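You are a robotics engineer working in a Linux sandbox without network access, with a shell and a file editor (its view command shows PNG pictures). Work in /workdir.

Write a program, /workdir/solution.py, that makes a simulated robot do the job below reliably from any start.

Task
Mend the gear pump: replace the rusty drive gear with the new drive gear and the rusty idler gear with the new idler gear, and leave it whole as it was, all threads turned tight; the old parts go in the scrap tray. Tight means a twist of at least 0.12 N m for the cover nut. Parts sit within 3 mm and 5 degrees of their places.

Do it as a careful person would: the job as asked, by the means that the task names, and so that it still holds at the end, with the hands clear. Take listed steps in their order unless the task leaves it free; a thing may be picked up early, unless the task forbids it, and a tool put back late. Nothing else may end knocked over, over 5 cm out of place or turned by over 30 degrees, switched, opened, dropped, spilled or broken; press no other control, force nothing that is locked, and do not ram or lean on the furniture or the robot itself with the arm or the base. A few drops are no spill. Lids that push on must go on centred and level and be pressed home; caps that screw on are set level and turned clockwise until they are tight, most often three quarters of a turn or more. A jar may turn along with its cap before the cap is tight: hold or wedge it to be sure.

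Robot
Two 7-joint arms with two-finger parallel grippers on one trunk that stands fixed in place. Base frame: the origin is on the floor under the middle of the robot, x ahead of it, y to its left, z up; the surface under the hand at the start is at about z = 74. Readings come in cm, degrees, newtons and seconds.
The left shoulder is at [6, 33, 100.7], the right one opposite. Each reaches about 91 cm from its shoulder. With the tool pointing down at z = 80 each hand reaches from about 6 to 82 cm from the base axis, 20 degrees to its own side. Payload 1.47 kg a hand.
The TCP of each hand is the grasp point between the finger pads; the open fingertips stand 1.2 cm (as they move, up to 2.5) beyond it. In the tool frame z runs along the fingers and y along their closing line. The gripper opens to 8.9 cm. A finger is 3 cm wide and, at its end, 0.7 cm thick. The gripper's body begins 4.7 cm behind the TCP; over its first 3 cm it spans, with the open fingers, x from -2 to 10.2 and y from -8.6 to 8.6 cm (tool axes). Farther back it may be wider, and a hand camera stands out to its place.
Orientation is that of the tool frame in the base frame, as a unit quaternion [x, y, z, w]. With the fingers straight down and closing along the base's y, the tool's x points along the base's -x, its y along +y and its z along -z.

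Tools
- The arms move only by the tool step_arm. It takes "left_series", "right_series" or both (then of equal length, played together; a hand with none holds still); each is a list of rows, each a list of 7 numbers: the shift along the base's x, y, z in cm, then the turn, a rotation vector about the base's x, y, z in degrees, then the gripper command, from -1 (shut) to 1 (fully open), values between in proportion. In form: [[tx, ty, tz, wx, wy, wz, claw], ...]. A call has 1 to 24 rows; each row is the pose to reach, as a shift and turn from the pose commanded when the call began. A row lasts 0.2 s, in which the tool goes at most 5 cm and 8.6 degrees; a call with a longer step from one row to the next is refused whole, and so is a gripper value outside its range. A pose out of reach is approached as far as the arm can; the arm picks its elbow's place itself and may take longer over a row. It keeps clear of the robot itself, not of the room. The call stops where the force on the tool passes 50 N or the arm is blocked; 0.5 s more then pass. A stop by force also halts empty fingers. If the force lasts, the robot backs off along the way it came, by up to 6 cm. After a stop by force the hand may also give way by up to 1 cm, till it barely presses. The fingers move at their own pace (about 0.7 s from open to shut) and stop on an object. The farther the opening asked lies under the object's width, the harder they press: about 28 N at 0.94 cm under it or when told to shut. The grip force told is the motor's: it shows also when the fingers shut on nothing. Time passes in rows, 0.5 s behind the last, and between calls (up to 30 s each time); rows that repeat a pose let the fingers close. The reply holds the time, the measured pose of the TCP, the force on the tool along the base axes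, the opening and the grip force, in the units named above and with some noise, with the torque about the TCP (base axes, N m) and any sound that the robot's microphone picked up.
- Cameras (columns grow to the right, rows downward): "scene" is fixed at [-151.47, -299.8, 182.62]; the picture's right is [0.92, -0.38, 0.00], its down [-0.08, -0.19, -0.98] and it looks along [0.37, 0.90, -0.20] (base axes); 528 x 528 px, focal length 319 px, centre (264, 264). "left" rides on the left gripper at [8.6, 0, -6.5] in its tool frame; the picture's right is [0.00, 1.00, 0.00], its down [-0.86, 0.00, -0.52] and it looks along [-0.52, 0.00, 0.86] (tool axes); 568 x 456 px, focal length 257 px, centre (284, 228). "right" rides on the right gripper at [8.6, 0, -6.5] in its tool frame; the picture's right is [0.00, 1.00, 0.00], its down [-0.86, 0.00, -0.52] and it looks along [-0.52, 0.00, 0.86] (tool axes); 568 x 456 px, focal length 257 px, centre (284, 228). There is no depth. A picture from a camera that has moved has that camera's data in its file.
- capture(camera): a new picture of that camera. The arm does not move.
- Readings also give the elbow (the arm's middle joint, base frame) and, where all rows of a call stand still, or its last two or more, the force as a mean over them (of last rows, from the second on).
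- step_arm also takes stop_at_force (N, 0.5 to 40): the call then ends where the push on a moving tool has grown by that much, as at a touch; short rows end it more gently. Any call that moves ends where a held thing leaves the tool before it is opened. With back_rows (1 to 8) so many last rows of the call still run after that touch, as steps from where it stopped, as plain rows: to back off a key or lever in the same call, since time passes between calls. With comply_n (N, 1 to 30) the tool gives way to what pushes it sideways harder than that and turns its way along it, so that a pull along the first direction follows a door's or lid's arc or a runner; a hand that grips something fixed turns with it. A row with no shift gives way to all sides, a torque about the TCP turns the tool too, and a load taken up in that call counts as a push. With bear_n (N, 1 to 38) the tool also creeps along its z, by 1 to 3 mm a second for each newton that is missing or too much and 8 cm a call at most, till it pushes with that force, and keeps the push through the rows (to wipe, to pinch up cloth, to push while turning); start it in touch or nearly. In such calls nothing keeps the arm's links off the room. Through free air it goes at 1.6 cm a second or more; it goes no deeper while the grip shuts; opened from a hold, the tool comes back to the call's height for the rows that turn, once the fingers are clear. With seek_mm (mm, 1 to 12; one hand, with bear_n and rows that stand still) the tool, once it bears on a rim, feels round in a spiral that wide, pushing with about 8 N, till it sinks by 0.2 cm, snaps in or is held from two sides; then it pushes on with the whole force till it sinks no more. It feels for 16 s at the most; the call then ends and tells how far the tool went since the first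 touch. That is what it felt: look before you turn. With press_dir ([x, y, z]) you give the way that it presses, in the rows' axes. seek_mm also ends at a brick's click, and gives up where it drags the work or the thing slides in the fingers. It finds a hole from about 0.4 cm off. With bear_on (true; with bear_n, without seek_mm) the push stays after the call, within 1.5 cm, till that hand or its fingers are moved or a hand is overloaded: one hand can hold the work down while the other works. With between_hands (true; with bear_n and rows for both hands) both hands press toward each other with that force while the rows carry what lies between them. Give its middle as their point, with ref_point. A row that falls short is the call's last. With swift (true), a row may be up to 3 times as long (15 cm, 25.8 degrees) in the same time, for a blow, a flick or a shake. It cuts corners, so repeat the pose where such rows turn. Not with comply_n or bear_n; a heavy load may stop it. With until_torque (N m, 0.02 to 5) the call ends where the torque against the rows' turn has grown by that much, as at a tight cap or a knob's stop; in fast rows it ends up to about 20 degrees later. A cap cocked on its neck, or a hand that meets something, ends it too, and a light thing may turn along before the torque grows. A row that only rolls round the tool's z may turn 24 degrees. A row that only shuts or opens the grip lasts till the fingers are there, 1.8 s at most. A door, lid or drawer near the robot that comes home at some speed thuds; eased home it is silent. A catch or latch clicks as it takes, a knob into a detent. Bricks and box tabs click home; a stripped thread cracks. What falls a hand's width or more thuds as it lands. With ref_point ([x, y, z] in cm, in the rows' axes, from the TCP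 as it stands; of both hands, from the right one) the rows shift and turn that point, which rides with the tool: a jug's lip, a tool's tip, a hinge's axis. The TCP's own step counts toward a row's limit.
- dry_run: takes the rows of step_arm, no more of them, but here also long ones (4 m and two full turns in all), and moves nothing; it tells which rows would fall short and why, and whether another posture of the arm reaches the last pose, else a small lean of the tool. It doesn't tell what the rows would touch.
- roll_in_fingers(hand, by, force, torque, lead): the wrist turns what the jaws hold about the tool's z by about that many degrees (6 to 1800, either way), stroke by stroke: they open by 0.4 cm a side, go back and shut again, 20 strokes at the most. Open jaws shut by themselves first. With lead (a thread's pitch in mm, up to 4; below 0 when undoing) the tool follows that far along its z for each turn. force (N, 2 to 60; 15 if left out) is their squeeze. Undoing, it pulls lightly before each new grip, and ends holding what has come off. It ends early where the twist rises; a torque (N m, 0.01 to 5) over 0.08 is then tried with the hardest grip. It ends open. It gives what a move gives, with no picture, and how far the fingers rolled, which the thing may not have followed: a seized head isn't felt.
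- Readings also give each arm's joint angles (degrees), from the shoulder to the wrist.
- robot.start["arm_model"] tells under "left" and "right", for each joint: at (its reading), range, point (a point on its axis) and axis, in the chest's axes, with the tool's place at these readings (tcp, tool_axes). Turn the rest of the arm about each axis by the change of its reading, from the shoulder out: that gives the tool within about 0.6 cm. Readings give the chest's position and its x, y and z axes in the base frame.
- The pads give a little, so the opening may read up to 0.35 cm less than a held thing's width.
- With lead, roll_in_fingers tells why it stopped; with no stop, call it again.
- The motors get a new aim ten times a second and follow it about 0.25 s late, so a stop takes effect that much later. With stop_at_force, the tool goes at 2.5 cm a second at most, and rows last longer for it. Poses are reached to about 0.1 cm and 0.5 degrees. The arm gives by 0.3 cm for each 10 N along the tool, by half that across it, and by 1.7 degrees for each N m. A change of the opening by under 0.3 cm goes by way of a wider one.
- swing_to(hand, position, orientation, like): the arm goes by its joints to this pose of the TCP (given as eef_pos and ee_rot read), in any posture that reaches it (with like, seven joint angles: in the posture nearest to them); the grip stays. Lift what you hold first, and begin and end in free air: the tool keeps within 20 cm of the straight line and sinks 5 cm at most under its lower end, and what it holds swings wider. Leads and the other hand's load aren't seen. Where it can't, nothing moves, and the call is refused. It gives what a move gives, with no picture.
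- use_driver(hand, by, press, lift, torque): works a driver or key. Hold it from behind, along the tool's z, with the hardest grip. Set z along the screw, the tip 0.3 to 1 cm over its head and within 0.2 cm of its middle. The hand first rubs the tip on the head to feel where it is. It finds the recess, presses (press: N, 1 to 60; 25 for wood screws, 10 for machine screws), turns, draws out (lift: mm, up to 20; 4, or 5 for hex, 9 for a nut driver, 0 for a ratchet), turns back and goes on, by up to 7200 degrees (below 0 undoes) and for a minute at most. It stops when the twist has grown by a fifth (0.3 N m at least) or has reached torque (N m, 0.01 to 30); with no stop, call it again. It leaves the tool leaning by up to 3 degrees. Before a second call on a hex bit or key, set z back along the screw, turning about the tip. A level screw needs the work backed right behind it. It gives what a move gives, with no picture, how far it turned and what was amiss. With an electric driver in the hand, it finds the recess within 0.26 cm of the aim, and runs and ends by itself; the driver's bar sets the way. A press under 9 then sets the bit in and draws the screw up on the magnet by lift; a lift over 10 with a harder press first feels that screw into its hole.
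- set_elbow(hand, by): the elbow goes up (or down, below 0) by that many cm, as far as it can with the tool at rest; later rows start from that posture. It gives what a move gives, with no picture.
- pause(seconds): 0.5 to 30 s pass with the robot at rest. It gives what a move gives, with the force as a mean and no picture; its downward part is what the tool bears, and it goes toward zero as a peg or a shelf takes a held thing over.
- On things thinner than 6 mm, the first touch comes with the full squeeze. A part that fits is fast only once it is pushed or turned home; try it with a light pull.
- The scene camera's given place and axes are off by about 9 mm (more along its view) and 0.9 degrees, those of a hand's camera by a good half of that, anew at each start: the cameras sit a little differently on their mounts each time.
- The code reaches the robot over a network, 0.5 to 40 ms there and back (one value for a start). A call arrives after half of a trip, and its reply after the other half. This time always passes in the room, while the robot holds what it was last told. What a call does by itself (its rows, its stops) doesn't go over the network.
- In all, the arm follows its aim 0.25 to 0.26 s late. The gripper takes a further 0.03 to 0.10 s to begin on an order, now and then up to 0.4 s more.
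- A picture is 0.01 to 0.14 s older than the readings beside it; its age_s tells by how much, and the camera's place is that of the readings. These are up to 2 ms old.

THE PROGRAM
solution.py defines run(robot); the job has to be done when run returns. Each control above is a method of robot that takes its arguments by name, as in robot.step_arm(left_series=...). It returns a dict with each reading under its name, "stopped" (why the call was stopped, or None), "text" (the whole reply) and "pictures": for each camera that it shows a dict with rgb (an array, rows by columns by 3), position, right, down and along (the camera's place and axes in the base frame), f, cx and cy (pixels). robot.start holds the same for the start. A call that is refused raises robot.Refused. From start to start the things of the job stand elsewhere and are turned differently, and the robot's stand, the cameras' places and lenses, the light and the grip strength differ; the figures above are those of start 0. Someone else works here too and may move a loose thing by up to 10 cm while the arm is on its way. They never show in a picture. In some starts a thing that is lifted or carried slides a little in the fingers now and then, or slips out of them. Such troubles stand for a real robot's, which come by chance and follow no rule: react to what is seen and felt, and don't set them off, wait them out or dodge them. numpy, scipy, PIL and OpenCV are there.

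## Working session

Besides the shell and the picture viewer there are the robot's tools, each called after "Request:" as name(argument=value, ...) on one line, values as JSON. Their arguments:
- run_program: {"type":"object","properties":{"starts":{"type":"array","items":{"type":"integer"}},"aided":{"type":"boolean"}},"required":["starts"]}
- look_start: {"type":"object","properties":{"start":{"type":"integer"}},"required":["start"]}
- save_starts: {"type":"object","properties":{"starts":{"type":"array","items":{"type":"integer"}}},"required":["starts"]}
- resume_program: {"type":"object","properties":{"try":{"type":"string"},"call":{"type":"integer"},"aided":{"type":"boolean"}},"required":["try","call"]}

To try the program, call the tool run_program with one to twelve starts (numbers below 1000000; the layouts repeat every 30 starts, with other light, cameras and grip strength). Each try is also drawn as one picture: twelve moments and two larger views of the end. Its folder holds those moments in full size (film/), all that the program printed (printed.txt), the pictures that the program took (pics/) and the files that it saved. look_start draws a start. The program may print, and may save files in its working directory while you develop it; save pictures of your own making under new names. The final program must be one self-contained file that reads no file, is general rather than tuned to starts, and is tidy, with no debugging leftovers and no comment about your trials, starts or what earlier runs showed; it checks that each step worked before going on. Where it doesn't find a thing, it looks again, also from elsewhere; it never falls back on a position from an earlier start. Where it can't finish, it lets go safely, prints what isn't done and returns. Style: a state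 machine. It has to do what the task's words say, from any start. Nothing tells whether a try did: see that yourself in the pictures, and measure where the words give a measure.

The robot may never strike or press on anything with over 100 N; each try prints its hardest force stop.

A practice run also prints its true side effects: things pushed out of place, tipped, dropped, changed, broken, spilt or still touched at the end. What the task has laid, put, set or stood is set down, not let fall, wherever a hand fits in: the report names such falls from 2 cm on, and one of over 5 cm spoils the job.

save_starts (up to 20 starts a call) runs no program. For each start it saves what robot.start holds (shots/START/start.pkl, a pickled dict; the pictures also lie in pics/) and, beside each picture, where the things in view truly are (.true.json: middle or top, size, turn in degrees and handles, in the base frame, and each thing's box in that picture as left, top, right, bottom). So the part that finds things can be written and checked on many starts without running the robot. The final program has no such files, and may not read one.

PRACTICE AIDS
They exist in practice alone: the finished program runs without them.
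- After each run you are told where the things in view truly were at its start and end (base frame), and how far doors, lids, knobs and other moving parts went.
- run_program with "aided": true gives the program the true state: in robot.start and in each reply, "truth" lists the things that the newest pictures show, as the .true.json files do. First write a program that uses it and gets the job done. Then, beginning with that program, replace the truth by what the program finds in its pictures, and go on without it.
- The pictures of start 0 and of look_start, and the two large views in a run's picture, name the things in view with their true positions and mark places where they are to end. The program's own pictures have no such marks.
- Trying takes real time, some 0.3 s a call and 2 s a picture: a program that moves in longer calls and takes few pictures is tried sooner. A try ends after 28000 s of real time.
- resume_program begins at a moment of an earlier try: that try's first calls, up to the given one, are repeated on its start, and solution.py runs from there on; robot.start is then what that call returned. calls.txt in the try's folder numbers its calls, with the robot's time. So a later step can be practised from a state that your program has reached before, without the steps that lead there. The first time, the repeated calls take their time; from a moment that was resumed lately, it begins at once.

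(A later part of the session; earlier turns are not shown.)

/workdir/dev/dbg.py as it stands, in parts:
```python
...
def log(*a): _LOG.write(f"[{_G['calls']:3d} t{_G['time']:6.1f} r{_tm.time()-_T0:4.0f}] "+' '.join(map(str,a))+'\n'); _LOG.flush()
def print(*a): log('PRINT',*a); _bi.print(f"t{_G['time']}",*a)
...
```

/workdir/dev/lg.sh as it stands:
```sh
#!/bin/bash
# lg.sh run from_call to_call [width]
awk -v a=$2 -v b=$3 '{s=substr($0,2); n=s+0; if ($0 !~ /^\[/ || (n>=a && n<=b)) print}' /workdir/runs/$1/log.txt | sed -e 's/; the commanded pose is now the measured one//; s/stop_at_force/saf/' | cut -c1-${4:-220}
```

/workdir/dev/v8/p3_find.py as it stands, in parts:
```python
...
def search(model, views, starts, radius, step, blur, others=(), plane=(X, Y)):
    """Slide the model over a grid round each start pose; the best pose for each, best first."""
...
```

```bash
cd /workdir/dev; ./lg.sh 032_start121 425 470 210 | grep -v dry; echo ------; ./lg.sh 032_start122 345 380 230 | grep -v dry
```

```text
[425 t 616.4 r 997]    step_ l n14 {'saf': 8} [52.74 35.67 82.22] F [-0.7, -0.7, -1.5] T [0.04, -0.03, -0.01] op 1.37 28.1 j [-14, 20, 4, 115, 17, 59, 40] 
[426 t 617.3 r 998]    step_ l n2 {'saf': 15} [52.75 35.72 83.19] F [-0.5, -0.3, -2.2] T [-0.02, 0.03, -0.01] op 1.37 27.9 j [-14, 19, 4, 115, 17, 60, 40] 
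[426 t 617.3 r 998] STATE mount new idler gear rss 342
[428 t 621.9 r1006]    step_ l n19  [60.92 15.12 95.49] F [0.3, -0.1, -1.4] T [-0.02, -0.01, -0.02] op 1.37 28.1 j [22, 42, 19, 68, -48, 102, -50] 
[430 t 622.9 r1008]   LOOK 51 left aim-tool [ 0.04  0.26  0.02  0.03  0.15 -0.12]
[430 t 622.9 r1008]   REFIT new idler gear held score 0.54 change [-0.13 -0.02  0.04] [ 1.4 -0.9  1.4] mid [60.98 16.58 90.99] y-109.7 t0.9 TRUE [61.0, 16.7, 90.9] y100.0 t2 0.0s
[430 t 622.9 r1008]   PLACE [61.02 16.66 79.63] tilt 0 twist,lean -75.0 45.0 cam -0.7
[431 t 627.0 r1014]    step_ l n17 {'saf': 5} [60.98 15.26 87.36] F [-0.9, 0.6, -1.8] T [-0.05, -0.01, 0.0] op 1.37 28.5 j [20, 46, 20, 74, -50, 95, -44] 
[432 t 630.6 r1019]    step_ l n15 {'saf': 4} [60.93 15.24 83.58] F [-0.2, -0.4, -0.3] T [0.02, 0.0, 0.03] op 1.37 28.1 j [20, 49, 20, 75, -50, 92, -41] stopped in row 15 (left hand): FORCE; lies on the row's l
[433 t 631.8 r1021]    step_ l n2  [60.93 15.24 83.58] F [0.01, 0.22, 0.02] T [0.04, 0.0, 0.03] op 2.92 0.0 j [20, 49, 20, 75, -50, 92, -41] 
[434 t 632.7 r1022]    step_ l n2  [60.76 15.21 90.39] F [-0.2, -0.1, 0.0] T [-0.01, -0.01, 0.01] op 2.92 0.1 j [20, 43, 20, 73, -49, 97, -46] 
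[436 t 633.8 r1025]   LOOK 52 left aim-tool [ 0.17  0.18  0.16 -0.04  0.08 -0.15]
[436 t 633.8 r1025]   REFIT new idler gear seated score 0.60 change [-0.   -0.   -0.07] [ 0.  -0.  -2.8] mid [61.02 16.66 79.06] y-110.7 t0.0 TRUE [61.0, 16.7, 79.0] y100.0 t0 0.6s
[436 t 633.8 r1025] STATE pick_up wear plate rss 342
[438 t 637.0 r1029]    step_ l n10  [67.66 40.31 82.07] F [-0.1, 0.1, -0.2] T [0.02, -0.02, 0.0] op 8.86 0.1 j [-28, 42, 28, 87, -22, 57, -105] 
[439 t 638.0 r1030]    set_e l n0 {'by': 15} [67.71 40.3  82.07] F [-0.1, -0.2, -0.2] T [0.0, 0.01, -0.02] op 8.86 0.2 j [-21, 40, 19, 87, -14, 55, -109] 
[439 t 638.0 r1030]   GRIP left width 5.6 mounts True lean in part 0 twist,lean -118.0 0.0 gaps 0.48
[441 t 639.0 r1032]   LOOK 53 left aim-tool [ 0.03  0.04 -0.11 -0.01  0.   -0.2 ]
[441 t 639.0 r1032]   REFIT wear plate  score 0.61 change [-0.04  0.07 -0.01] [-0.   0.   0.7] mid [67.69 40.43 74.49] y-20.2 t0.0 TRUE [67.7, 40.4, 74.4] y-110.0 t0 0.2s
[442 t 640.5 r1034]    step_ l n1  [67.64 40.29 81.07] F [-0.7, 0.3, -0.1] T [-0.01, 0.0, 0.0] op 7.07 0.0 j [-21, 40, 18, 88, -15, 54, -108] 
[443 t 643.0 r1037]    step_ l n10 {'saf': 6} [67.7  40.23 76.62] F [-0.7, -0.6, 2.5] T [-0.1, -0.08, -0.07] op 7.14 0.4 j [-20, 45, 18, 89, -16, 49, -107] 
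[444 t 644.5 r1039]    step_ l n2  [67.67 40.28 76.44] F [-0.4, -0.16, 1.37] T [0.0, -0.02, 0.01] op 0.0 21.4 j [-20, 45, 17, 88, -16, 49, -107] 
[445 t 646.1 r1041]    step_ l n2  [67.7  40.26 76.57] F [-0.18, 0.09, 0.74] T [-0.04, -0.06, -0.07] op 7.07 0.5 j [-21, 45, 18, 89, -16, 49, -107] 
[445 t 646.1 r1041] PRINT In pick_up: the fingers shut to 0.0 cm on the wear plate, not to 5.6
[445 t 646.1 r1041] STATE recover wear plate rss 342
[446 t 647.0 r1042]    step_ l n2  [67.54 40.31 83.43] F [-1.5, -0.5, 0.1] T [0.01, 0.0, -0.03] op 7.07 0.1 j [-22, 38, 19, 87, -14, 57, -108] 
[446 t 647.0 r1042] STATE hunt wear plate rss 342
[448 t 648.7 r1044]    step_ l n5  [67.62 40.09 91.08] F [-0.9, 0.3, 0.1] T [-0.03, -0.02, -0.01] op 8.89 0.0 j [-16, 33, 13, 82, -7, 66, -70] 
[450 t 649.7 r1046]   LOOK 54 left aim-tool [ 0.06  0.29 -0.01  0.09 -0.06 -0.31]
[452 t 651.8 r1048]    step_ l n7  [67.67 40.26 91.11] F [-0.3, 0.1, 0.1] T [0.01, 0.03, -0.01] op 8.89 0.0 j [-1, 32, -8, 82, 5, 66, 43] 
[454 t 652.8 r1050]   LOOK 55 left aim-tool [ 0.01  0.18  0.02  0.21  0.1  -0.08]
[456 t 655.0 r1052]    step_ l n7  [61.23 39.46 89.41] F [-0.2, -0.5, -0.1] T [0.0, 0.02, 0.02] op 8.89 0.0 j [6, 8, -12, 133, 7, 9, 70] 
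[458 t 656.0 r1054]   LOOK 56 left aim-tool [-0.01  0.19 -0.03  0.27 -0.04 -0.26]
[458 t 656.0 r1056]   FIND_FLAT [72.85 34.33 74.09] [  0.   -0.  158.1] 0.67 TRUE [72.9, 34.4, 74.4] y-112.0 t0 1.6s
[458 t 656.0 r1056]   COLOUR_FITS wear plate True 0.0s
[458 t 656.0 r1056]   EXAMINE [67.69 40.43 74.13] 4.0 True [('wear plate', 'bench')]
[458 t 656.0 r1056] STATE pick_up wear plate rss 342
[460 t 660.7 r1060]    step_ l n8  [72.95 34.15 81.91] F [-0.9, 0.5, -0.4] T [0.01, -0.04, 0.0] op 8.89 0.0 j [4, 49, -7, 69, 6, 62, 64] 
[460 t 660.7 r1060]   GRIP left width 5.6 mounts True lean in part 0 twist,lean 67.0 0.0 gaps 0.46
[462 t 661.7 r1062]   LOOK 57 left aim-tool [-0.1   0.18  0.03  0.09 -0.08 -0.32]
[462 t 661.7 r1062]   REFIT wear plate  score 0.55 change [-0.03  0.01 -0.01] [ 0.  -0.   0.1] mid [72.83 34.34 74.48] y-21.8 t0.0 TRUE [72.9, 34.4, 74.4] y-112.0 t0 0.1s
[463 t 663.3 r1063]    step_ l n1  [72.98 34.15 80.98] F [-0.1, 0.0, -0.5] T [0.0, 0.0, -0.04] op 7.06 0.2 j [4, 50, -7, 69, 6, 61, 64] 
[464 t 666.6 r1066]    step_ l n10 {'saf': 6} [72.77 34.14 76.39] F [0.8, -0.9, 0.7] T [0.02, 0.04, -0.03] op 7.06 0.0 j [4, 54, -7, 71, 7, 56, 64] 
[465 t 667.9 r1069]    step_ l n2  [72.78 34.15 76.4 ] F [-0.21, -0.18, 0.2] T [-0.02, -0.07, 0.0] op 5.61 28.1 j [4, 53, -7, 71, 7, 56, 64] 
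[466 t 668.9 r1071]    step_ l n2 {'saf': 15} [72.74 34.21 77.25] F [-0.2, 0.3, -3.0] T [-0.03, -0.01, 0.05] op 5.61 27.2 j [4, 52, -7, 71, 7, 57, 64] 
[466 t 668.9 r1071] STATE mount wear plate rss 342
[468 t 671.4 r1077]    step_ l n9  [61.02 17.88 90.04] F [-0.3, 0.6, -3.3] T [0.05, 0.04, -0.01] op 5.61 27.3 j [24, 23, -10, 98, 5, 59, 102] 
[470 t 672.5 r1080]   LOOK 58 left aim-tool [-0.02  0.34 -0.05  0.04 -0.   -0.01]
[470 t 672.5 r1080]   REFIT wear plate held score 0.63 change [ 0.04 -0.    0.04] [-0.   0.4  0.1] mid [61.06 18.11 88.03] y-0.1 t0.4 TRUE [61.0, 18.2, 88.0] y-90.0 t0 0.0s
[470 t 672.5 r1080]   PLACE [61.02 18.46 80.63] tilt 0 twist,lean 105.0 0.0 cam -0.0
------
[345 t 563.3 r 881]   LOOK 51 left aim-tool [-0.03 -0.    0.14 -0.07  0.1  -0.18]
[345 t 563.3 r 881]   REFIT pump cover  score 0.55 change [-0.06  0.03  0.  ] [-0.   0.   0.7] mid [49.1  19.44 75.38] y81.1 t11.1 TRUE [49.2, 19.5, 75.6] y-9.0 t11 0.1s
[346 t 564.7 r 882]    step_ l n1  [50.43 19.6  81.38] F [-0.3, -0.3, -0.3] T [-0.03, 0.03, 0.01] op 7.09 0.1 j [44, 13, -30, 131, 29, 37, -18] 
[347 t 567.2 r 885]    step_ l n10 {'saf': 6} [50.34 19.49 76.94] F [0.2, 1.2, 0.8] T [-0.03, 0.02, 0.02] op 7.09 0.0 j [41, 20, -26, 131, 37, 32, -24] 
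[348 t 568.6 r 886]    step_ l n2  [50.36 19.49 76.94] F [0.08, -0.1, 0.06] T [0.01, 0.02, -0.01] op 5.63 28.3 j [41, 20, -26, 131, 38, 32, -24] 
[349 t 569.5 r 888]    step_ l n2 {'saf': 15} [50.33 19.44 77.95] F [-0.4, 0.4, -2.1] T [0.01, 0.0, 0.01] op 5.63 27.9 j [41, 18, -27, 132, 36, 33, -23] 
[349 t 569.5 r 888] STATE mount pump cover rss 372
[351 t 572.0 r 893]    step_ l n10  [46.03  7.11 89.95] F [0.0, -0.1, -2.4] T [-0.03, 0.03, 0.01] op 5.63 27.9 j [52, 6, -19, 122, 3, 52, -59] 
[353 t 573.0 r 896]   LOOK 52 left aim-tool [ 0.05  0.09  0.02  0.18 -0.   -0.24]
[353 t 573.0 r 896]   REFIT pump cover held score 0.44 change [-0.01 -0.04 -0.01] [-0.1 -0.   0. ] mid [45.98  8.47 88.4 ] y-0.0 t0.2 TRUE [46.0, 8.3, 88.6] y-90.0 t1 0.1s
[353 t 573.0 r 896]   PLACE [46.    8.53 81.44] tilt 0 twist,lean -57.0 0.0 cam 0.0
[354 t 574.5 r 898]    step_ l n4 {'saf': 5} [45.99  7.1  88.26] F [0.8, 0.1, -2.1] T [-0.04, 0.0, 0.0] op 5.63 27.7 j [51, 8, -19, 123, 4, 50, -60] 
[355 t 576.1 r 901]    step_ l n18 {'saf': 4} [45.98  7.12 87.27] F [-0.3, 0.4, -3.1] T [-0.02, 0.0, 0.02] op 5.63 28.2 j [51, 8, -18, 124, 4, 48, -60] stopped in row 5 (left hand): FORCE; lies on the row's line, as far along as t
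[356 t 579.8 r 911]    step_ l n2 {'bear_n': 6, 'seek_mm': 4, 'press_dir': [0, 0, -1]} [45.96  7.28 85.73] F [-0.1, 1.68, 1.16] T [-0.09, -0.02, 0.02] op 5.63 28.2 j [50, 10, -18, 125, 4, 46, -60] stopped in row 2 (left hand): it 
[356 t 579.8 r 911]    TEXT time: 579.8 | left_eef_pos: [45.96, 7.28, 85.73] | left_ee_rot: [-0.705, 0.71, -0.001, 0.002] | left_contact_force: [0.2, -1.3, -3.0] | left_mean force: [-0.1, 1.68, 1.16] | left_wrist_torque: [-0.09, -
[357 t 580.8 r 913]    step_ l n10 {'saf': 4} [45.97  7.28 85.71] F [0.7, -0.7, -3.5] T [-0.13, 0.01, -0.03] op 5.63 27.6 j [50, 10, -18, 125, 4, 46, -60] stopped in row 3 (left hand): FORCE; lies on the row's line, as far along a
[358 t 594.1 r 944]    step_ l n2 {'bear_n': 6, 'seek_mm': 4, 'press_dir': [0, 0, -1]} [45.96  7.29 85.41] F [0.65, 0.77, 3.37] T [-0.1, 0.01, -0.02] op 5.63 28.1 j [50, 10, -17, 125, 2, 45, -58] stopped in row 2 (left hand): it s
[358 t 594.1 r 944]    TEXT time: 594.1 | left_eef_pos: [45.96, 7.29, 85.41] | left_ee_rot: [-0.706, 0.708, 0.0, 0.016] | left_contact_force: [1.4, -0.5, -1.2] | left_mean force: [0.65, 0.77, 3.37] | left_wrist_torque: [-0.1, 0.01
[359 t 595.1 r 947]    step_ l n9 {'saf': 4} [45.96  7.29 85.41] F [0.8, -0.2, -1.4] T [-0.07, 0.0, -0.03] op 5.63 28.1 j [50, 10, -17, 125, 2, 45, -58] stopped in row 2 (left hand): FORCE; lies on the row's line, as far along as 
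[360 t 603.7 r 970]    step_ l n2 {'bear_n': 6, 'seek_mm': 4, 'press_dir': [0, 0, -1]} [45.96  7.25 85.37] F [0.13, -0.9, 3.36] T [-0.12, -0.04, -0.02] op 5.63 27.7 j [49, 10, -16, 125, 0, 45, -56] stopped in row 2 (left hand): it
[360 t 603.7 r 970]    TEXT time: 603.7 | left_eef_pos: [45.96, 7.25, 85.37] | left_ee_rot: [0.708, -0.706, -0.003, -0.023] | left_contact_force: [0.4, -0.9, -0.6] | left_mean force: [0.13, -0.9, 3.36] | left_wrist_torque: [-0.12,
[361 t 604.7 r 972]    step_ l n9 {'saf': 4} [45.96  7.24 85.37] F [0.5, 0.1, -1.2] T [-0.11, 0.0, -0.01] op 5.63 27.4 j [49, 10, -16, 125, 0, 45, -56] stopped in row 2 (left hand): FORCE; lies on the row's line, as far along as t
[362 t 621.8 r1015]    step_ l n2 {'bear_n': 6, 'seek_mm': 4, 'press_dir': [0, 0, -1]} [45.97  7.18 85.32] F [0.15, 0.02, 3.23] T [-0.07, -0.03, -0.02] op 5.63 28.3 j [48, 11, -14, 124, -2, 46, -54] 
[362 t 621.8 r1015]    TEXT time: 621.8 | left_eef_pos: [45.97, 7.18, 85.32] | left_ee_rot: [0.713, -0.7, -0.011, -0.031] | left_contact_force: [2.1, -2.3, 2.1] | left_mean force: [0.15, 0.02, 3.23] | left_wrist_torque: [-0.07, -0
[363 t 622.7 r1018]    step_ l n8 {'saf': 4} [45.96  7.18 85.34] F [0.4, -1.0, -0.3] T [-0.07, -0.01, -0.06] op 5.63 27.6 j [48, 11, -14, 124, -2, 46, -54] stopped in row 2 (left hand): FORCE; lies on the row's line, as far along 
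[364 t 639.9 r1059]    step_ l n2 {'bear_n': 6, 'seek_mm': 4, 'press_dir': [0, 0, -1]} [45.93  7.17 85.31] F [0.89, -0.92, 3.28] T [-0.11, -0.02, 0.01] op 5.63 28.5 j [46, 11, -12, 124, -3, 46, -54] 
[364 t 639.9 r1059]    TEXT time: 639.9 | left_eef_pos: [45.93, 7.17, 85.31] | left_ee_rot: [-0.706, 0.707, 0.013, 0.035] | left_contact_force: [0.5, -4.7, 1.9] | left_mean force: [0.89, -0.92, 3.28] | left_wrist_torque: [-0.11, -
[364 t 639.9 r1059] PRINT In mount: the pump cover does not go home
[364 t 639.9 r1059] STATE recover pump cover rss 372
[365 t 642.6 r1065]    step_ l n11 {'saf': 15} [45.86  7.5  90.05] F [-0.2, 0.8, -2.2] T [-0.01, 0.01, -0.02] op 5.63 28.1 j [46, 6, -12, 121, -4, 54, -54] 
[365 t 642.6 r1065] STATE mount pump cover rss 372
[367 t 643.3 r1067]    step_ l n1  [45.99  7.15 89.87] F [-0.3, 0.8, -2.2] T [-0.02, 0.0, 0.02] op 5.63 27.1 j [44, 6, -12, 122, 2, 52, -59] 
[369 t 644.3 r1069]   LOOK 53 left aim-tool [-0.01  0.05  0.07  0.18 -0.    0.09]
[369 t 644.3 r1070]   REFIT pump cover held score 0.37 change [-0.14 -0.02  0.05] [-0.1 -6.6  0.4] mid [46.    8.57 88.31] y-0.5 t6.3 TRUE [46.0, 8.3, 88.7] y-90.0 t6 0.0s
[369 t 644.3 r1070]   SLID
[371 t 645.2 r1071]    step_ l n1  [45.95  7.31 90.11] F [-0.7, 0.0, -2.7] T [-0.02, -0.02, -0.03] op 5.63 28.3 j [42, 3, -12, 126, 9, 48, -65] 
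[373 t 646.2 r1074]   LOOK 54 left aim-tool [-0.01  0.03  0.02  0.1  -0.08  0.15]
[373 t 646.2 r1074]   REFIT pump cover held score 0.46 change [ 0.11 -0.03 -0.12] [-0.  -0.1 -0.5] mid [46.01  8.43 88.56] y0.3 t0.1 TRUE [46.0, 8.3, 88.8] y-90.0 t1 0.0s
[373 t 646.2 r1074]   PLACE [46.    8.53 81.44] tilt 0 twist,lean -57.0 7.0 cam 0.1
[374 t 647.6 r1076]    step_ l n4 {'saf': 5} [45.92  7.41 88.66] F [-0.3, 0.1, -2.5] T [-0.01, 0.0, 0.04] op 5.63 27.4 j [42, 4, -12, 127, 10, 46, -66] 
[375 t 649.5 r1080]    step_ l n19 {'saf': 4} [45.95  7.33 87.27] F [-1.4, 1.0, -1.9] T [0.03, -0.01, -0.01] op 5.63 28.1 j [42, 6, -12, 128, 10, 44, -66] stopped in row 7 (left hand): FORCE; lies on the row's line, as far along a
[376 t 654.7 r1093]    step_ l n2 {'bear_n': 6, 'seek_mm': 4, 'press_dir': [0, 0, -1]} [45.98  7.51 83.73] F [0.25, 0.87, -0.45] T [-0.04, -0.02, 0.03] op 5.63 27.6 j [41, 10, -10, 129, 14, 38, -70] stopped in row 2 (left hand): i
[376 t 654.7 r1093]    TEXT time: 654.7 | left_eef_pos: [45.98, 7.51, 83.73] | left_ee_rot: [-0.704, 0.708, -0.043, -0.049] | left_contact_force: [-0.1, 0.6, -2.4] | left_mean force: [0.25, 0.87, -0.45] | left_wrist_torque: [-0.04
[377 t 655.8 r1095]    step_ l n2  [46.01  7.48 83.75] F [0.23, -0.04, -0.48] T [-0.01, 0.03, 0.01] op 7.07 0.0 j [41, 10, -10, 129, 14, 39, -70] 
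[378 t 656.7 r1096]    step_ l n2  [45.86  7.48 89.54] F [-0.1, 0.5, 0.2] T [0.01, -0.05, 0.02] op 7.07 0.2 j [41, 4, -11, 126, 10, 47, -67] 
[380 t 657.7 r1098]   LOOK 55 left aim-tool [ 0.1   0.06  0.09 -0.    0.    0.  ]
[380 t 657.7 r1098]   REFIT pump cover seated score 0.63 change [-0.01  0.03 -0.23] [-0.1  0.   0.1] mid [45.99  8.56 82.02] y0.0 t0.1 TRUE [46.0, 8.5, 82.4] y-90.0 t0 0.4s
[380 t 657.7 r1098] STATE pick_up cover nut rss 372
```

```bash
cd /workdir/dev; grep -n "PRINT\|INJECT" ../runs/032_start121/log.txt | cut -c1-200; ./lg.sh 032_start121 325 400 190 | grep -v dry | head -70
```

```text
148:[159 t 314.2 r 512] INJECT wear plate row 1 of 7
149:[161 t 317.5 r 516] PRINT In set_aside: the wear plate slipped out of the fingers
173:[181 t 351.6 r 575] INJECT wear plate row 6 of 7
174:[183 t 355.6 r 580] PRINT In set_aside: the wear plate slipped out of the fingers
215:[220 t 404.6 r 647] INJECT rusty idler gear row 0 of 14
216:[222 t 408.0 r 650] PRINT In scrap: the rusty idler gear slipped out of the fingers
286:[281 t 503.0 r 786] PRINT In set_aside: the new idler gear slipped out of the fingers
393:[379 t 570.9 r 926] PRINT In set_aside: the left hand fell 18.7 cm and 2 degrees short (None)
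408:[392 t 573.8 r 934] PRINT In set_aside: the left hand fell 37.7 cm and 121 degrees short (None)
465:[445 t 646.1 r1041] PRINT In pick_up: the fingers shut to 0.0 cm on the wear plate, not to 5.6
631:[597 t 937.7 r1492] PRINT The pump is mended.
[379 t 570.9 r 926]    step_ l n6  [58.84  1.63 86.47] F [0.4, -0.3, -1.9] T [-0.03, -0.04, -0.02] op 1.39 28.4 j [24, 71, 15, 22, -6, 110, -31] 
[379 t 570.9 r 926] PRINT In set_aside: the left hand fell 18.7 cm and 2 degrees short (None)
[379 t 570.9 r 926] STATE recover new idler gear rss 342
[380 t 572.0 r 928]    step_ l n10 {'saf': 15} [58.87  1.69 87.29] F [0.3, 0.2, -2.3] T [-0.04, -0.01, 0.01] op 1.39 27.8 j [25, 71, 14, 20, -5, 112, -31] 
[380 t 572.0 r 928] STATE set_aside new idler gear rss 342
[392 t 573.8 r 934]    step_ l n21  [58.76  1.88 89.46] F [0.2, -0.6, -1.6] T [-0.07, -0.09, 0.03] op 1.39 27.8 j [24, 68, 14, 23, -4, 112, -31] 
[392 t 573.8 r 934] PRINT In set_aside: the left hand fell 37.7 cm and 121 degrees short (None)
[392 t 573.8 r 934] STATE recover new idler gear rss 342
[393 t 574.8 r 936]    step_ l n4 {'saf': 15} [58.65  2.03 89.76] F [-0.2, 0.5, -2.4] T [-0.04, -0.04, 0.0] op 1.39 27.7 j [24, 67, 14, 23, -4, 112, -31] 
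[393 t 574.8 r 936] STATE set_aside new idler gear rss 342
[398 t 580.3 r 946]    step_ l n21  [54.73 39.29 91.25] F [-0.1, 0.6, -1.5] T [0.03, -0.03, 0.03] op 1.39 27.7 j [-4, 15, -9, 106, 14, 70, 41] 
[400 t 581.4 r 949]   LOOK 46 left aim-tool [-0.06  0.08  0.06 -0.01 -0.16 -0.14]
[400 t 581.4 r 949]   REFIT new idler gear held score 0.48 change [0.01 0.   0.02] [-1.   0.6  0.2] mid [53.31 36.8  89.59] y-28.0 t90.5 TRUE [53.2, 36.8, 89.5] y-31.0 t90 0.0s
[400 t 581.4 r 949]   PLACE [53.   36.5  76.12] tilt 90 twist,lean 53.0 15.0 cam -0.3
```

```bash
cd /workdir/dev; ./lg.sh 032_start121 262 382 200 | awk '/dry/{n++; if(n>6 && n<70) next} {print}' | cut -c1-230 | head -90
```

```text
[263 t 470.9 r 740]   LOOK 36 left aim-tool [ 0.17 -0.16 -0.18 -0.34 -0.27 -0.12]
[263 t 470.9 r 740]   REFIT new drive gear held score 0.52 change [ 0.01 -0.02 -0.03] [ 0.   0.5 -0.9] mid [60.83 20.39 92.47] y-29.1 t0.4 TRUE [60.8, 20.4, 92.3] y-149.0 t1 0.0s
[263 t 470.9 r 740]   PLACE [61.02 20.26 79.63] tilt 0 twist,lean 13.0 0.0 cam -0.0
[264 t 474.9 r 746]    step_ l n17 {'saf': 5} [61.01 20.39 87.45] F [0.4, -0.4, -2.3] T [-0.02, 0.02, -0.03] op 1.39 28.1 j [11, 24, 2, 101, -1, 56, 14] 
[265 t 476.7 r 749]    step_ l n16 {'saf': 4} [61.05 20.42 86.38] F [0.4, -0.5, -1.7] T [-0.05, 0.01, 0.01] op 1.35 27.7 j [11, 25, 2, 102, -1, 54, 14] stopped in row 6 (left hand): FORCE; lies on the
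[266 t 485.9 r 764]    step_ l n2 {'bear_n': 8, 'seek_mm': 4, 'press_dir': [0, 0, -1]} [60.94 20.35 83.67] F [-0.8, -1.44, 3.92] T [-0.06, -0.03, 0.04] op 1.35 28.2 j [12, 26, 2, 105, -2, 49, 15] stop
[266 t 485.9 r 764]    TEXT time: 485.9 | left_eef_pos: [60.94, 20.35, 83.67] | left_ee_rot: [1.0, 0.002, 0.005, -0.004] | left_contact_force: [-0.3, -1.4, -1.6] | left_mean force: [-0.8, -1.44, 3.92]
[267 t 487.0 r 766]    step_ l n2  [60.95 20.34 83.68] F [0.03, -0.01, -0.21] T [0.0, 0.01, -0.01] op 2.94 0.1 j [12, 26, 2, 105, -2, 49, 15] 
[268 t 488.1 r 767]    step_ l n2  [60.9  20.42 90.18] F [-0.5, -1.3, 0.7] T [-0.02, 0.0, 0.03] op 2.94 0.1 j [11, 21, 2, 101, -2, 58, 14] 
[270 t 489.1 r 769]   LOOK 37 left aim-tool [ 0.04 -0.06 -0.04 -0.    0.   -0.  ]
[270 t 489.1 r 769]   REFIT new drive gear seated score 0.59 change [-0.01  0.01  0.08] [-0.1 -0.1  2.9] mid [61.01 20.28 80.55] y-27.1 t0.1 TRUE [61.0, 20.3, 80.3] y-147.0 t0 0.3s
[270 t 489.1 r 769] STATE pick_up new idler gear rss 342
[272 t 492.0 r 772]    step_ l n8  [59.1   0.52 83.2 ] F [0.0, 0.1, -0.7] T [-0.01, -0.01, 0.01] op 8.88 0.0 j [33, 46, 3, 71, -11, 73, 46] 
[272 t 492.0 r 772]   GRIP left width 4.0 mounts False lean in part 120 twist,lean 38.0 13.0 gaps 0.67
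[274 t 493.0 r 774]   LOOK 38 left aim-tool [-0.07  0.13  0.01  0.04  0.   -0.  ]
[274 t 493.0 r 774]   REFIT new idler gear  score 0.61 change [ 0.01 -0.03 -0.  ] [ 0.  -0.  -0.1] mid [59.18  0.93 76.6 ] y179.1 t117.7 TRUE [59.2, 1.0, 76.5] y-1.0 t118 0.1s
[275 t 494.4 r 776]    step_ l n1  [59.03  0.52 82.12] F [0.1, 0.7, 0.2] T [0.03, 0.0, 0.0] op 5.47 0.0 j [33, 47, 3, 72, -11, 72, 46] 
[276 t 497.0 r 778]    step_ l n10 {'saf': 6} [59.07  0.65 77.65] F [0.6, -0.4, 0.7] T [0.0, 0.0, 0.02] op 5.47 0.1 j [33, 50, 2, 73, -12, 67, 47] 
[277 t 498.3 r 779]    step_ l n2  [59.09  0.65 77.67] F [0.1, -0.23, 0.07] T [-0.01, 0.0, 0.02] op 4.02 28.7 j [33, 50, 2, 73, -12, 67, 47] 
[278 t 499.3 r 781]    step_ l n2 {'saf': 15} [59.12  0.53 78.74] F [0.3, -0.4, -2.0] T [0.01, 0.01, -0.01] op 4.02 28.3 j [33, 50, 2, 72, -12, 68, 46] 
[278 t 499.3 r 781] STATE set_aside new idler gear rss 342
[280 t 501.9 r 785]    step_ l n12  [56.31 19.96 90.88] F [0.8, 4.7, -0.6] T [-0.49, 0.12, 0.07] op 0.0 23.4 j [12, 18, -1, 102, 9, 67, 39] stopped in row 9 (left hand): the held thing left the tool h
[281 t 503.0 r 786] PRINT In set_aside: the new idler gear slipped out of the fingers
[281 t 503.0 r 786] STATE recover new idler gear rss 342
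[282 t 504.3 r 787]    step_ l n2  [56.13 18.95 90.99] F [0.12, -0.17, 0.11] T [0.04, 0.04, 0.01] op 3.19 0.0 j [13, 18, 0, 102, 9, 67, 39] 
[282 t 504.3 r 787] STATE hunt new idler gear rss 342
[284 t 506.1 r 789]    step_ l n2  [56.86 12.8  94.06] F [-0.4, 0.4, 0.3] T [0.02, 0.03, -0.02] op 8.89 0.1 j [20, 16, 2, 101, 0, 63, 45] 
[286 t 507.2 r 791]   LOOK 39 left aim-tool [-0.09 -0.02  0.07  0.11  0.02  0.09]
[288 t 510.0 r 794]    step_ l n7  [56.86 12.82 94.09] F [0.4, -0.5, 0.7] T [-0.02, 0.04, 0.0] op 8.89 0.0 j [8, 16, 15, 101, -5, 63, -72] 
[290 t 511.0 r 795]   LOOK 40 left aim-tool [-0.1  -0.05  0.03 -0.25 -0.07  0.08]
[292 t 513.9 r 798]    step_ l n11  [50.74 15.14 92.29] F [-0.8, -0.2, 0.6] T [0.01, 0.02, -0.01] op 8.89 0.1 j [12, -9, 11, 148, 4, 11, 72] 
[294 t 514.9 r 801]   LOOK 41 left aim-tool [-0.02  0.02  0.08 -0.19  0.29 -0.09]
[294 t 514.9 r 803]   FIND_GEAR idler [57.96 11.76 76.01] axis [-0.01  0.87 -0.49] 0.26 TRUE [57.5, 3.7, 76.1] y-151.0 t90 2.3s
[294 t 514.9 r 806]   FIND_GEAR idler [57.87 12.49 77.32] axis [ 0.01 -0.87  0.49] 0.25 TRUE [57.5, 3.7, 76.1] y-151.0 t90 2.1s
[294 t 514.9 r 807]   FIND_GEAR idler [56.92 16.55 82.53] axis [1.   0.01 0.02] 0.24 TRUE [57.5, 3.7, 76.1] y-151.0 t90 2.0s
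[294 t 514.9 r 809]   REFIT new idler gear seated score 0.09 change [-0.01 -0.    0.18] [ 0.   0.  -0.5] mid [61.01 16.66 79.31] y14.4 t0.0 TRUE [57.5, 3.7, 76.1] y-151.0 t90 1.1s
[294 t 514.9 r 814]   FIND_COCKED [60.95 20.27 79.49] [0.9 1.2 3. ] 0.54 TRUE [57.5, 3.7, 76.1] y-151.0 t90 5.9s
[294 t 514.9 r 817]   FIND_GEAR idler [57.96 11.76 76.01] axis [-0.01  0.87 -0.49] 0.26 TRUE [57.5, 3.7, 76.1] y-151.0 t90 2.2s
[294 t 514.9 r 819]   FIND_GEAR idler [57.87 12.49 77.32] axis [ 0.01 -0.87  0.49] 0.25 TRUE [57.5, 3.7, 76.1] y-151.0 t90 2.1s
[294 t 514.9 r 821]   FIND_GEAR idler [56.92 16.52 82.47] axis [1.   0.01 0.02] 0.24 TRUE [57.5, 3.7, 76.1] y-151.0 t90 1.9s
[294 t 514.9 r 822]   REFIT new idler gear seated score 0.07 change [-0.   -0.    0.18] [ 0.   0.  -2.7] mid [61.02 16.66 79.3 ] y12.3 t0.0 TRUE [57.5, 3.7, 76.1] y-151.0 t90 0.9s
[294 t 514.9 r 828]   FIND_COCKED [59.4  13.59 79.69] [-15.3  20.9  18.1] 0.15 TRUE [57.5, 3.7, 76.1] y-151.0 t90 6.7s
[294 t 514.9 r 828]   EXAMINE [56.77 12.77 74.13] 4.0 False [('new idler gear', 'lost')]
[294 t 514.9 r 828]   STRANGERS [[57.5, 4.0]] 0.2s
[296 t 542.8 r 849]    step_ l n4  [57.58  4.05 89.49] F [-0.7, -0.7, 0.2] T [0.0, 0.03, 0.02] op 8.89 0.1 j [17, 28, 15, 93, -8, 60, 80] 
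[298 t 543.8 r 851]   LOOK 42 left aim-tool [-0.04 -0.04  0.13 -0.03  0.36 -0.03]
[300 t 545.9 r 853]    step_ l n7  [57.55  3.97 89.62] F [0.5, -0.1, 0.3] T [-0.07, 0.0, -0.04] op 8.89 0.1 j [2, 31, 34, 92, -19, 63, -34] 
[302 t 546.9 r 855]   LOOK 43 left aim-tool [-0.06  0.02  0.01  0.18 -0.14  0.02]
[304 t 549.0 r 857]    step_ l n7  [52.46  6.71 88.07] F [0.2, -0.7, 0.4] T [0.02, -0.03, -0.01] op 8.89 0.1 j [-11, 8, 37, 138, -25, 6, -56] 
[306 t 550.0 r 859]   LOOK 44 left aim-tool [ 0.01  0.08  0.05  0.   -0.13  0.18]
[306 t 550.0 r 866]   FIND_GEAR idler [57.25  4.13 76.19] axis [-0.48  0.88  0.  ] 0.44 TRUE [57.5, 3.7, 76.1] y-151.0 t90 5.8s
[306 t 550.0 r 866]   COLOUR_FITS rusty idler gear False 0.3s
[306 t 550.0 r 867]   COLOUR_FITS new idler gear True 0.3s
[306 t 550.0 r 867]   EXAMINE [57.5   4.   74.13] 2.5 True [('new idler gear', 'loose')]
[306 t 550.0 r 867] STATE pick_up new idler gear rss 342
[308 t 557.4 r 873]    step_ l n11  [59.23  1.28 83.23] F [0.1, -0.1, -0.2] T [0.0, 0.01, 0.0] op 8.89 0.1 j [17, 57, 28, 56, -24, 88, -20] 
[309 t 558.4 r 874]    set_e l n0 {'by': 15} [59.21  1.28 83.21] F [-0.1, 0.0, 0.0] T [0.01, 0.04, 0.02] op 8.89 0.1 j [21, 55, 21, 57, -18, 87, -23] 
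[309 t 558.4 r 874]   GRIP left width 1.4 mounts False lean in part 105 twist,lean -31.0 16.0 gaps 0.13
[311 t 559.4 r 876]   LOOK 45 left aim-tool [-0.23  0.02 -0.    0.2   0.06 -0.11]
[311 t 559.4 r 877]   REFIT new idler gear  score 0.43 change [-0.05  0.   -0.  ] [-7.3 13.1  1.2] mid [57.45  3.7  76.18] y-150.4 t89.8 TRUE [57.5, 3.7, 76.1] y-151.0 t90 0.1s
[312 t 560.5 r 878]    step_ l n2  [59.47  1.45 82.36] F [0.0, 0.4, 0.5] T [-0.03, 0.02, 0.03] op 2.84 0.0 j [24, 75, 21, 21, -11, 107, -31] 
[313 t 563.1 r 880]    step_ l n10 {'saf': 6} [59.34  1.56 77.76] F [0.2, -0.5, 0.5] T [-0.01, 0.03, -0.01] op 2.84 0.0 j [23, 72, 15, 34, -6, 97, -32] 
[314 t 565.2 r 883]    step_ l n2  [59.3   1.57 77.76] F [0.12, -0.08, 0.06] T [0.01, -0.01, -0.01] op 1.39 27.7 j [22, 71, 16, 36, -6, 96, -32] 
[315 t 566.2 r 884]    step_ l n2 {'saf': 15} [59.17  1.46 78.62] F [-0.5, -0.1, -1.4] T [-0.06, -0.04, 0.0] op 1.39 27.9 j [22, 70, 16, 36, -6, 97, -32] 
[315 t 566.2 r 884] STATE set_aside new idler gear rss 342
[316 t 566.2 r 886]    dry {'stopped': None, 'text': 'left hand would fall short: row 2, 3 (row 2: the arm is stretched; short by 2.2 cm and 0.0 degrees; another posture of the arm reache
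[317 t 566.2 r 886]    dry {'stopped': None, 'text': 'left hand would fall short: row 1 (row 1: the arm is stretched; short by 2.2 cm and 0.0 degrees; another posture of the arm reaches t
[318 t 566.2 r 887]    dry {'stopped': None, 'text': 'left hand would fall short: row 2, 3, 4 (row 2: the arm is stretched; short by 2.2 cm and 0.0 degrees; another posture of the arm rea
[319 t 566.2 r 888]    dry {'stopped': None, 'text': 'left hand would fall short: row 1 (row 1: the arm is stretched; short by 2.2 cm and 0.0 degrees; another posture of the arm reaches t
[320 t 566.2 r 889]    dry {'stopped': None, 'text': 'left hand would fall short: row 1, 2, 3 (row 1: the arm is stretched; short by 2.2 cm and 0.0 degrees; another posture of the arm rea
[321 t 566.2 r 889]    dry {'stopped': None, 'text': 'left hand would fall short: row 1 (row 1: the arm is stretched; short by 2.2 cm and 0.0 degrees; another posture of the arm reaches t
[379 t 570.9 r 926]    step_ l n6  [58.84  1.63 86.47] F [0.4, -0.3, -1.9] T [-0.03, -0.04, -0.02] op 1.39 28.4 j [24, 71, 15, 22, -6, 110, -31] 
[379 t 570.9 r 926] PRINT In set_aside: the left hand fell 18.7 cm and 2 degrees short (None)
[379 t 570.9 r 926] STATE recover new idler gear rss 342
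[380 t 572.0 r 928]    step_ l n10 {'saf': 15} [58.87  1.69 87.29] F [0.3, 0.2, -2.3] T [-0.04, -0.01, 0.01] op 1.39 27.8 j [25, 71, 14, 20, -5, 112, -31] 
[380 t 572.0 r 928] STATE set_aside new idler gear rss 342
```

```bash
cd /workdir/dev; cat > t86.py <<'E'
import re,glob,numpy as np
T=[];F=[]
for f in sorted(glob.glob('../runs/0[23]*/log.txt')):
    name=''
    for l in open(f):
        m=re.search(r'STATE (\w+) (.*) rss',l)
        if m: name=m.group(2)
        m=re.search(r'FIND_GEAR (\w+) \[([^\]]*)\] axis \[[^\]]*\] ([\d.]+) TRUE (.*)',l)
        if m and name and int(f[8:11])>=24:
            p=np.array(m.group(2).split(),float); s=float(m.group(3))
            t=re.findall(r'\[([^\]]*)\]',m.group(4))
            if not t: F.append((s,f[8:20],name,p,None)); continue
            d=np.linalg.norm(np.array(t[0].split(','),float)-p)
            (T if d<2.0 else F).append((s,f[8:20],name,p,d))
for x in sorted(T,key=lambda x:x[0])[:25]: print('T',x)
print(len(T))
for x in sorted(F,key=lambda x:-x[0])[:60]: print('F',x)
E
python3 t86.py | cut -c1-150
```

```text
T (0.28, '032_start116', 'new idler gear', array([46.97, -5.23, 77.39]), np.float64(1.434538253236909))
T (0.34, '026_start105', 'new idler gear', array([66.61, 26.03, 76.11]), np.float64(0.43023249528597574))
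T (0.37, '032_start117', 'rusty idler gear', array([44.13, -6.95, 76.14]), np.float64(0.5558776843874924))
T (0.37, '032_start122', 'new idler gear', array([54.65, 39.22, 76.16]), np.float64(0.5500000000000025))
T (0.43, '032_start116', 'new idler gear', array([50.34, -6.38, 76.37]), np.float64(0.5223983154643633))
T (0.43, '032_start116', 'new idler gear', array([47.49, -5.13, 76.38]), np.float64(0.5911006682452633))
T (0.44, '028_start108', 'new idler gear', array([55.95, 34.82, 76.13]), np.float64(0.49979995998398824))
T (0.44, '032_start121', 'new idler gear', array([57.25,  4.13, 76.19]), np.float64(0.5054700782440048))
T (0.45, '032_start121', 'new idler gear', array([52.97, 36.25, 76.21]), np.float64(0.5472659317004867))
T (0.49, '032_start120', 'rusty idler gear', array([39.71, 29.68, 76.39]), np.float64(0.5662155066756857))
T (0.54, '026_start100', 'new drive gear', array([63.55, 23.07, 77.91]), np.float64(0.7921489758877496))
11
F (0.67, '032_start120', 'new idler gear', array([50.04,  4.23, 76.38]), np.float64(54.61167366049131))
F (0.61, '032_start118', 'new idler gear', array([46.01,  0.38, 78.07]), np.float64(30.752778736237804))
F (0.48, '032_start118', 'new idler gear', array([45.95,  0.39, 79.07]), np.float64(30.753658318970775))
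F (0.48, '032_start120', 'new idler gear', array([ 56.11, -13.11,  75.49]), np.float64(64.64642526853284))
F (0.48, '032_start120', 'new idler gear', array([ 59.83, -27.48,  75.74]), np.float64(75.87094898576134))
F (0.47, '032_start118', 'new idler gear', array([46.  ,  0.38, 79.07]), np.float64(30.872500708559393))
F (0.46, '032_start118', 'new idler gear', array([45.96,  0.39, 79.07]), np.float64(30.724592755641208))
F (0.46, '032_start120', 'new idler gear', array([ 57.9 , -11.97,  75.6 ]), np.float64(62.76252783309481))
F (0.45, '032_start118', 'new idler gear', array([45.97,  0.35, 79.07]), np.float64(30.79493951934311))
F (0.45, '032_start118', 'new idler gear', array([45.96,  0.37, 79.07]), None)
F (0.45, '032_start120', 'rusty idler gear', array([67.78,  8.56, 76.37]), np.float64(35.470366505013736))
F (0.45, '032_start120', 'new idler gear', array([50.97,  5.31, 78.99]), np.float64(53.26895061853575))
F (0.45, '032_start120', 'new idler gear', array([ 59.95, -13.41,  75.75]), np.float64(63.05033782621629))
F (0.45, '032_start120', 'new idler gear', array([50.96,  5.28, 78.99]), np.float64(53.29707402850554))
F (0.44, '032_start118', 'new idler gear', array([ 54.83, -34.79,  76.02]), None)
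F (0.44, '032_start118', 'new idler gear', array([45.97,  0.38, 79.07]), np.float64(30.845197357125144))
F (0.44, '032_start118', 'new idler gear', array([44.9 ,  2.68, 76.01]), np.float64(30.483347913246014))
F (0.44, '032_start120', 'new idler gear', array([51.  ,  5.37, 78.99]), np.float64(53.205591811387656))
F (0.44, '032_start120', 'new idler gear', array([50.97,  5.3 , 78.99]), np.float64(53.275951422757345))
F (0.44, '032_start120', 'new idler gear', array([ 58.86, -11.95,  76.12]), np.float64(62.27442894158083))
F (0.43, '032_start120', 'new idler gear', array([ 41.48, -18.21,  76.57]), np.float64(77.1150659728694))
F (0.43, '032_start120', 'new idler gear', array([ 41.48, -18.21,  76.56]), np.float64(77.1150056733448))
F (0.42, '032_start118', 'new idler gear', array([45.96,  0.36, 79.07]), np.float64(30.78967521751407))
F (0.42, '032_start120', 'new idler gear', array([ 35.96, -25.75,  76.42]), np.float64(86.45500853044894))
F (0.42, '032_start120', 'new idler gear', array([ 41.48, -18.2 ,  76.56]), np.float64(77.10712029378351))
F (0.42, '032_start120', 'new idler gear', array([ 41.48, -18.19,  76.56]), np.float64(77.0992354047691))
F (0.42, '032_start120', 'new idler gear', array([ 59.83, -24.02,  75.98]), np.float64(72.68633778090626))
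F (0.42, '032_start120', 'new idler gear', array([ 41.47, -18.2 ,  76.57]), np.float64(77.11333088383617))
F (0.42, '032_start120', 'new idler gear', array([ 41.47, -18.2 ,  76.57]), np.float64(77.11333088383617))
F (0.42, '032_start120', 'new idler gear', array([50.76,  5.33, 77.99]), np.float64(53.359953148405225))
F (0.42, '032_start121', 'rusty idler gear', array([60.52, 13.03, 76.53]), np.float64(4.449741565529395))
F (0.41, '032_start118', 'new idler gear', array([ 54.87, -23.61,  76.02]), None)
F (0.41, '032_start118', 'new idler gear', array([ 55.24, -26.  ,  75.85]), None)
F (0.41, '032_start120', 'new idler gear', array([ 35.96, -25.75,  76.45]), np.float64(86.45512477580493))
F (0.41, '032_start120', 'new idler gear', array([ 41.48, -18.2 ,  76.56]), np.float64(77.10712029378351))
F (0.41, '032_start120', 'new idler gear', array([ 35.96, -25.75,  76.45]), np.float64(86.45512477580493))
F (0.41, '032_start120', 'new idler gear', array([ 35.96, -25.75,  76.44]), np.float64(86.45508487070035))
F (0.41, '032_start120', 'new idler gear', array([ 35.95, -25.76,  76.43]), np.float64(86.46907539693021))
F (0.41, '032_start120', 'new idler gear', array([50.94,  5.34, 78.99]), np.float64(53.26932794770365))
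F (0.41, '032_start120', 'new idler gear', array([ 35.95, -25.75,  76.41]), np.float64(86.46109587554393))
F (0.41, '032_start120', 'new idler gear', array([ 35.95, -25.75,  76.4 ]), np.float64(86.46106059955545))
F (0.4, '032_start118', 'new idler gear', array([ 34.03, -22.56,  76.49]), np.float64(19.592615956017717))
F (0.4, '032_start120', 'new idler gear', array([ 41.48, -18.21,  76.56]), np.float64(77.1150056733448))
F (0.4, '032_start120', 'new idler gear', array([ 41.48, -18.21,  76.56]), np.float64(77.1150056733448))
F (0.4, '032_start120', 'new idler gear', array([ 55.97, -12.96,  75.91]), np.float64(64.58586997168963))
F (0.4, '032_start120', 'new idler gear', array([ 35.96, -25.75,  76.42]), np.float64(86.45500853044894))
F (0.4, '032_start120', 'new idler gear', array([ 56.02, -13.11,  76.14]), np.float64(64.68925799543538))
F (0.4, '032_start120', 'new idler gear', array([ 41.48, -18.21,  76.5 ]), np.float64(77.11467110738397))
F (0.4, '032_start120', 'new idler gear', array([ 41.48, -18.21,  76.5 ]), np.float64(77.11467110738397))
F (0.4, '032_start120', 'new idler gear', array([ 41.46, -18.21,  76.61]), np.float64(77.12762021481022))
F (0.4, '032_start120', 'new idler gear', array([ 41.46, -18.21,  76.61]), np.float64(77.12762021481022))
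F (0.4, '032_start120', 'new idler gear', array([ 35.97, -25.76,  76.43]), np.float64(86.45682968973591))
F (0.4, '032_start120', 'new idler gear', array([ 35.97, -25.76,  76.44]), np.float64(86.45686843738906))
F (0.4, '032_start121', 'rusty idler gear', array([59.62, 15.19, 76.93]), np.float64(2.910223359125546))
F (0.39, '032_start118', 'new idler gear', array([ 54.77, -17.78,  76.04]), None)
F (0.39, '032_start118', 'new idler gear', array([ 50.9 , -19.1 ,  76.48]), None)
F (0.39, '032_start120', 'new idler gear', array([50.95,  5.31, 78.99]), np.float64(53.28319341030529))
F (0.39, '032_start120', 'new idler gear', array([ 35.96, -25.76,  76.35]), np.float64(86.46268385841374))
F (0.39, '032_start120', 'new idler gear', array([ 35.96, -25.75,  76.34]), np.float64(86.45474943575974))
F (0.38, '032_start118', 'new idler gear', array([ 32.04, -30.61,  76.61]), np.float64(23.857321727302082))
```

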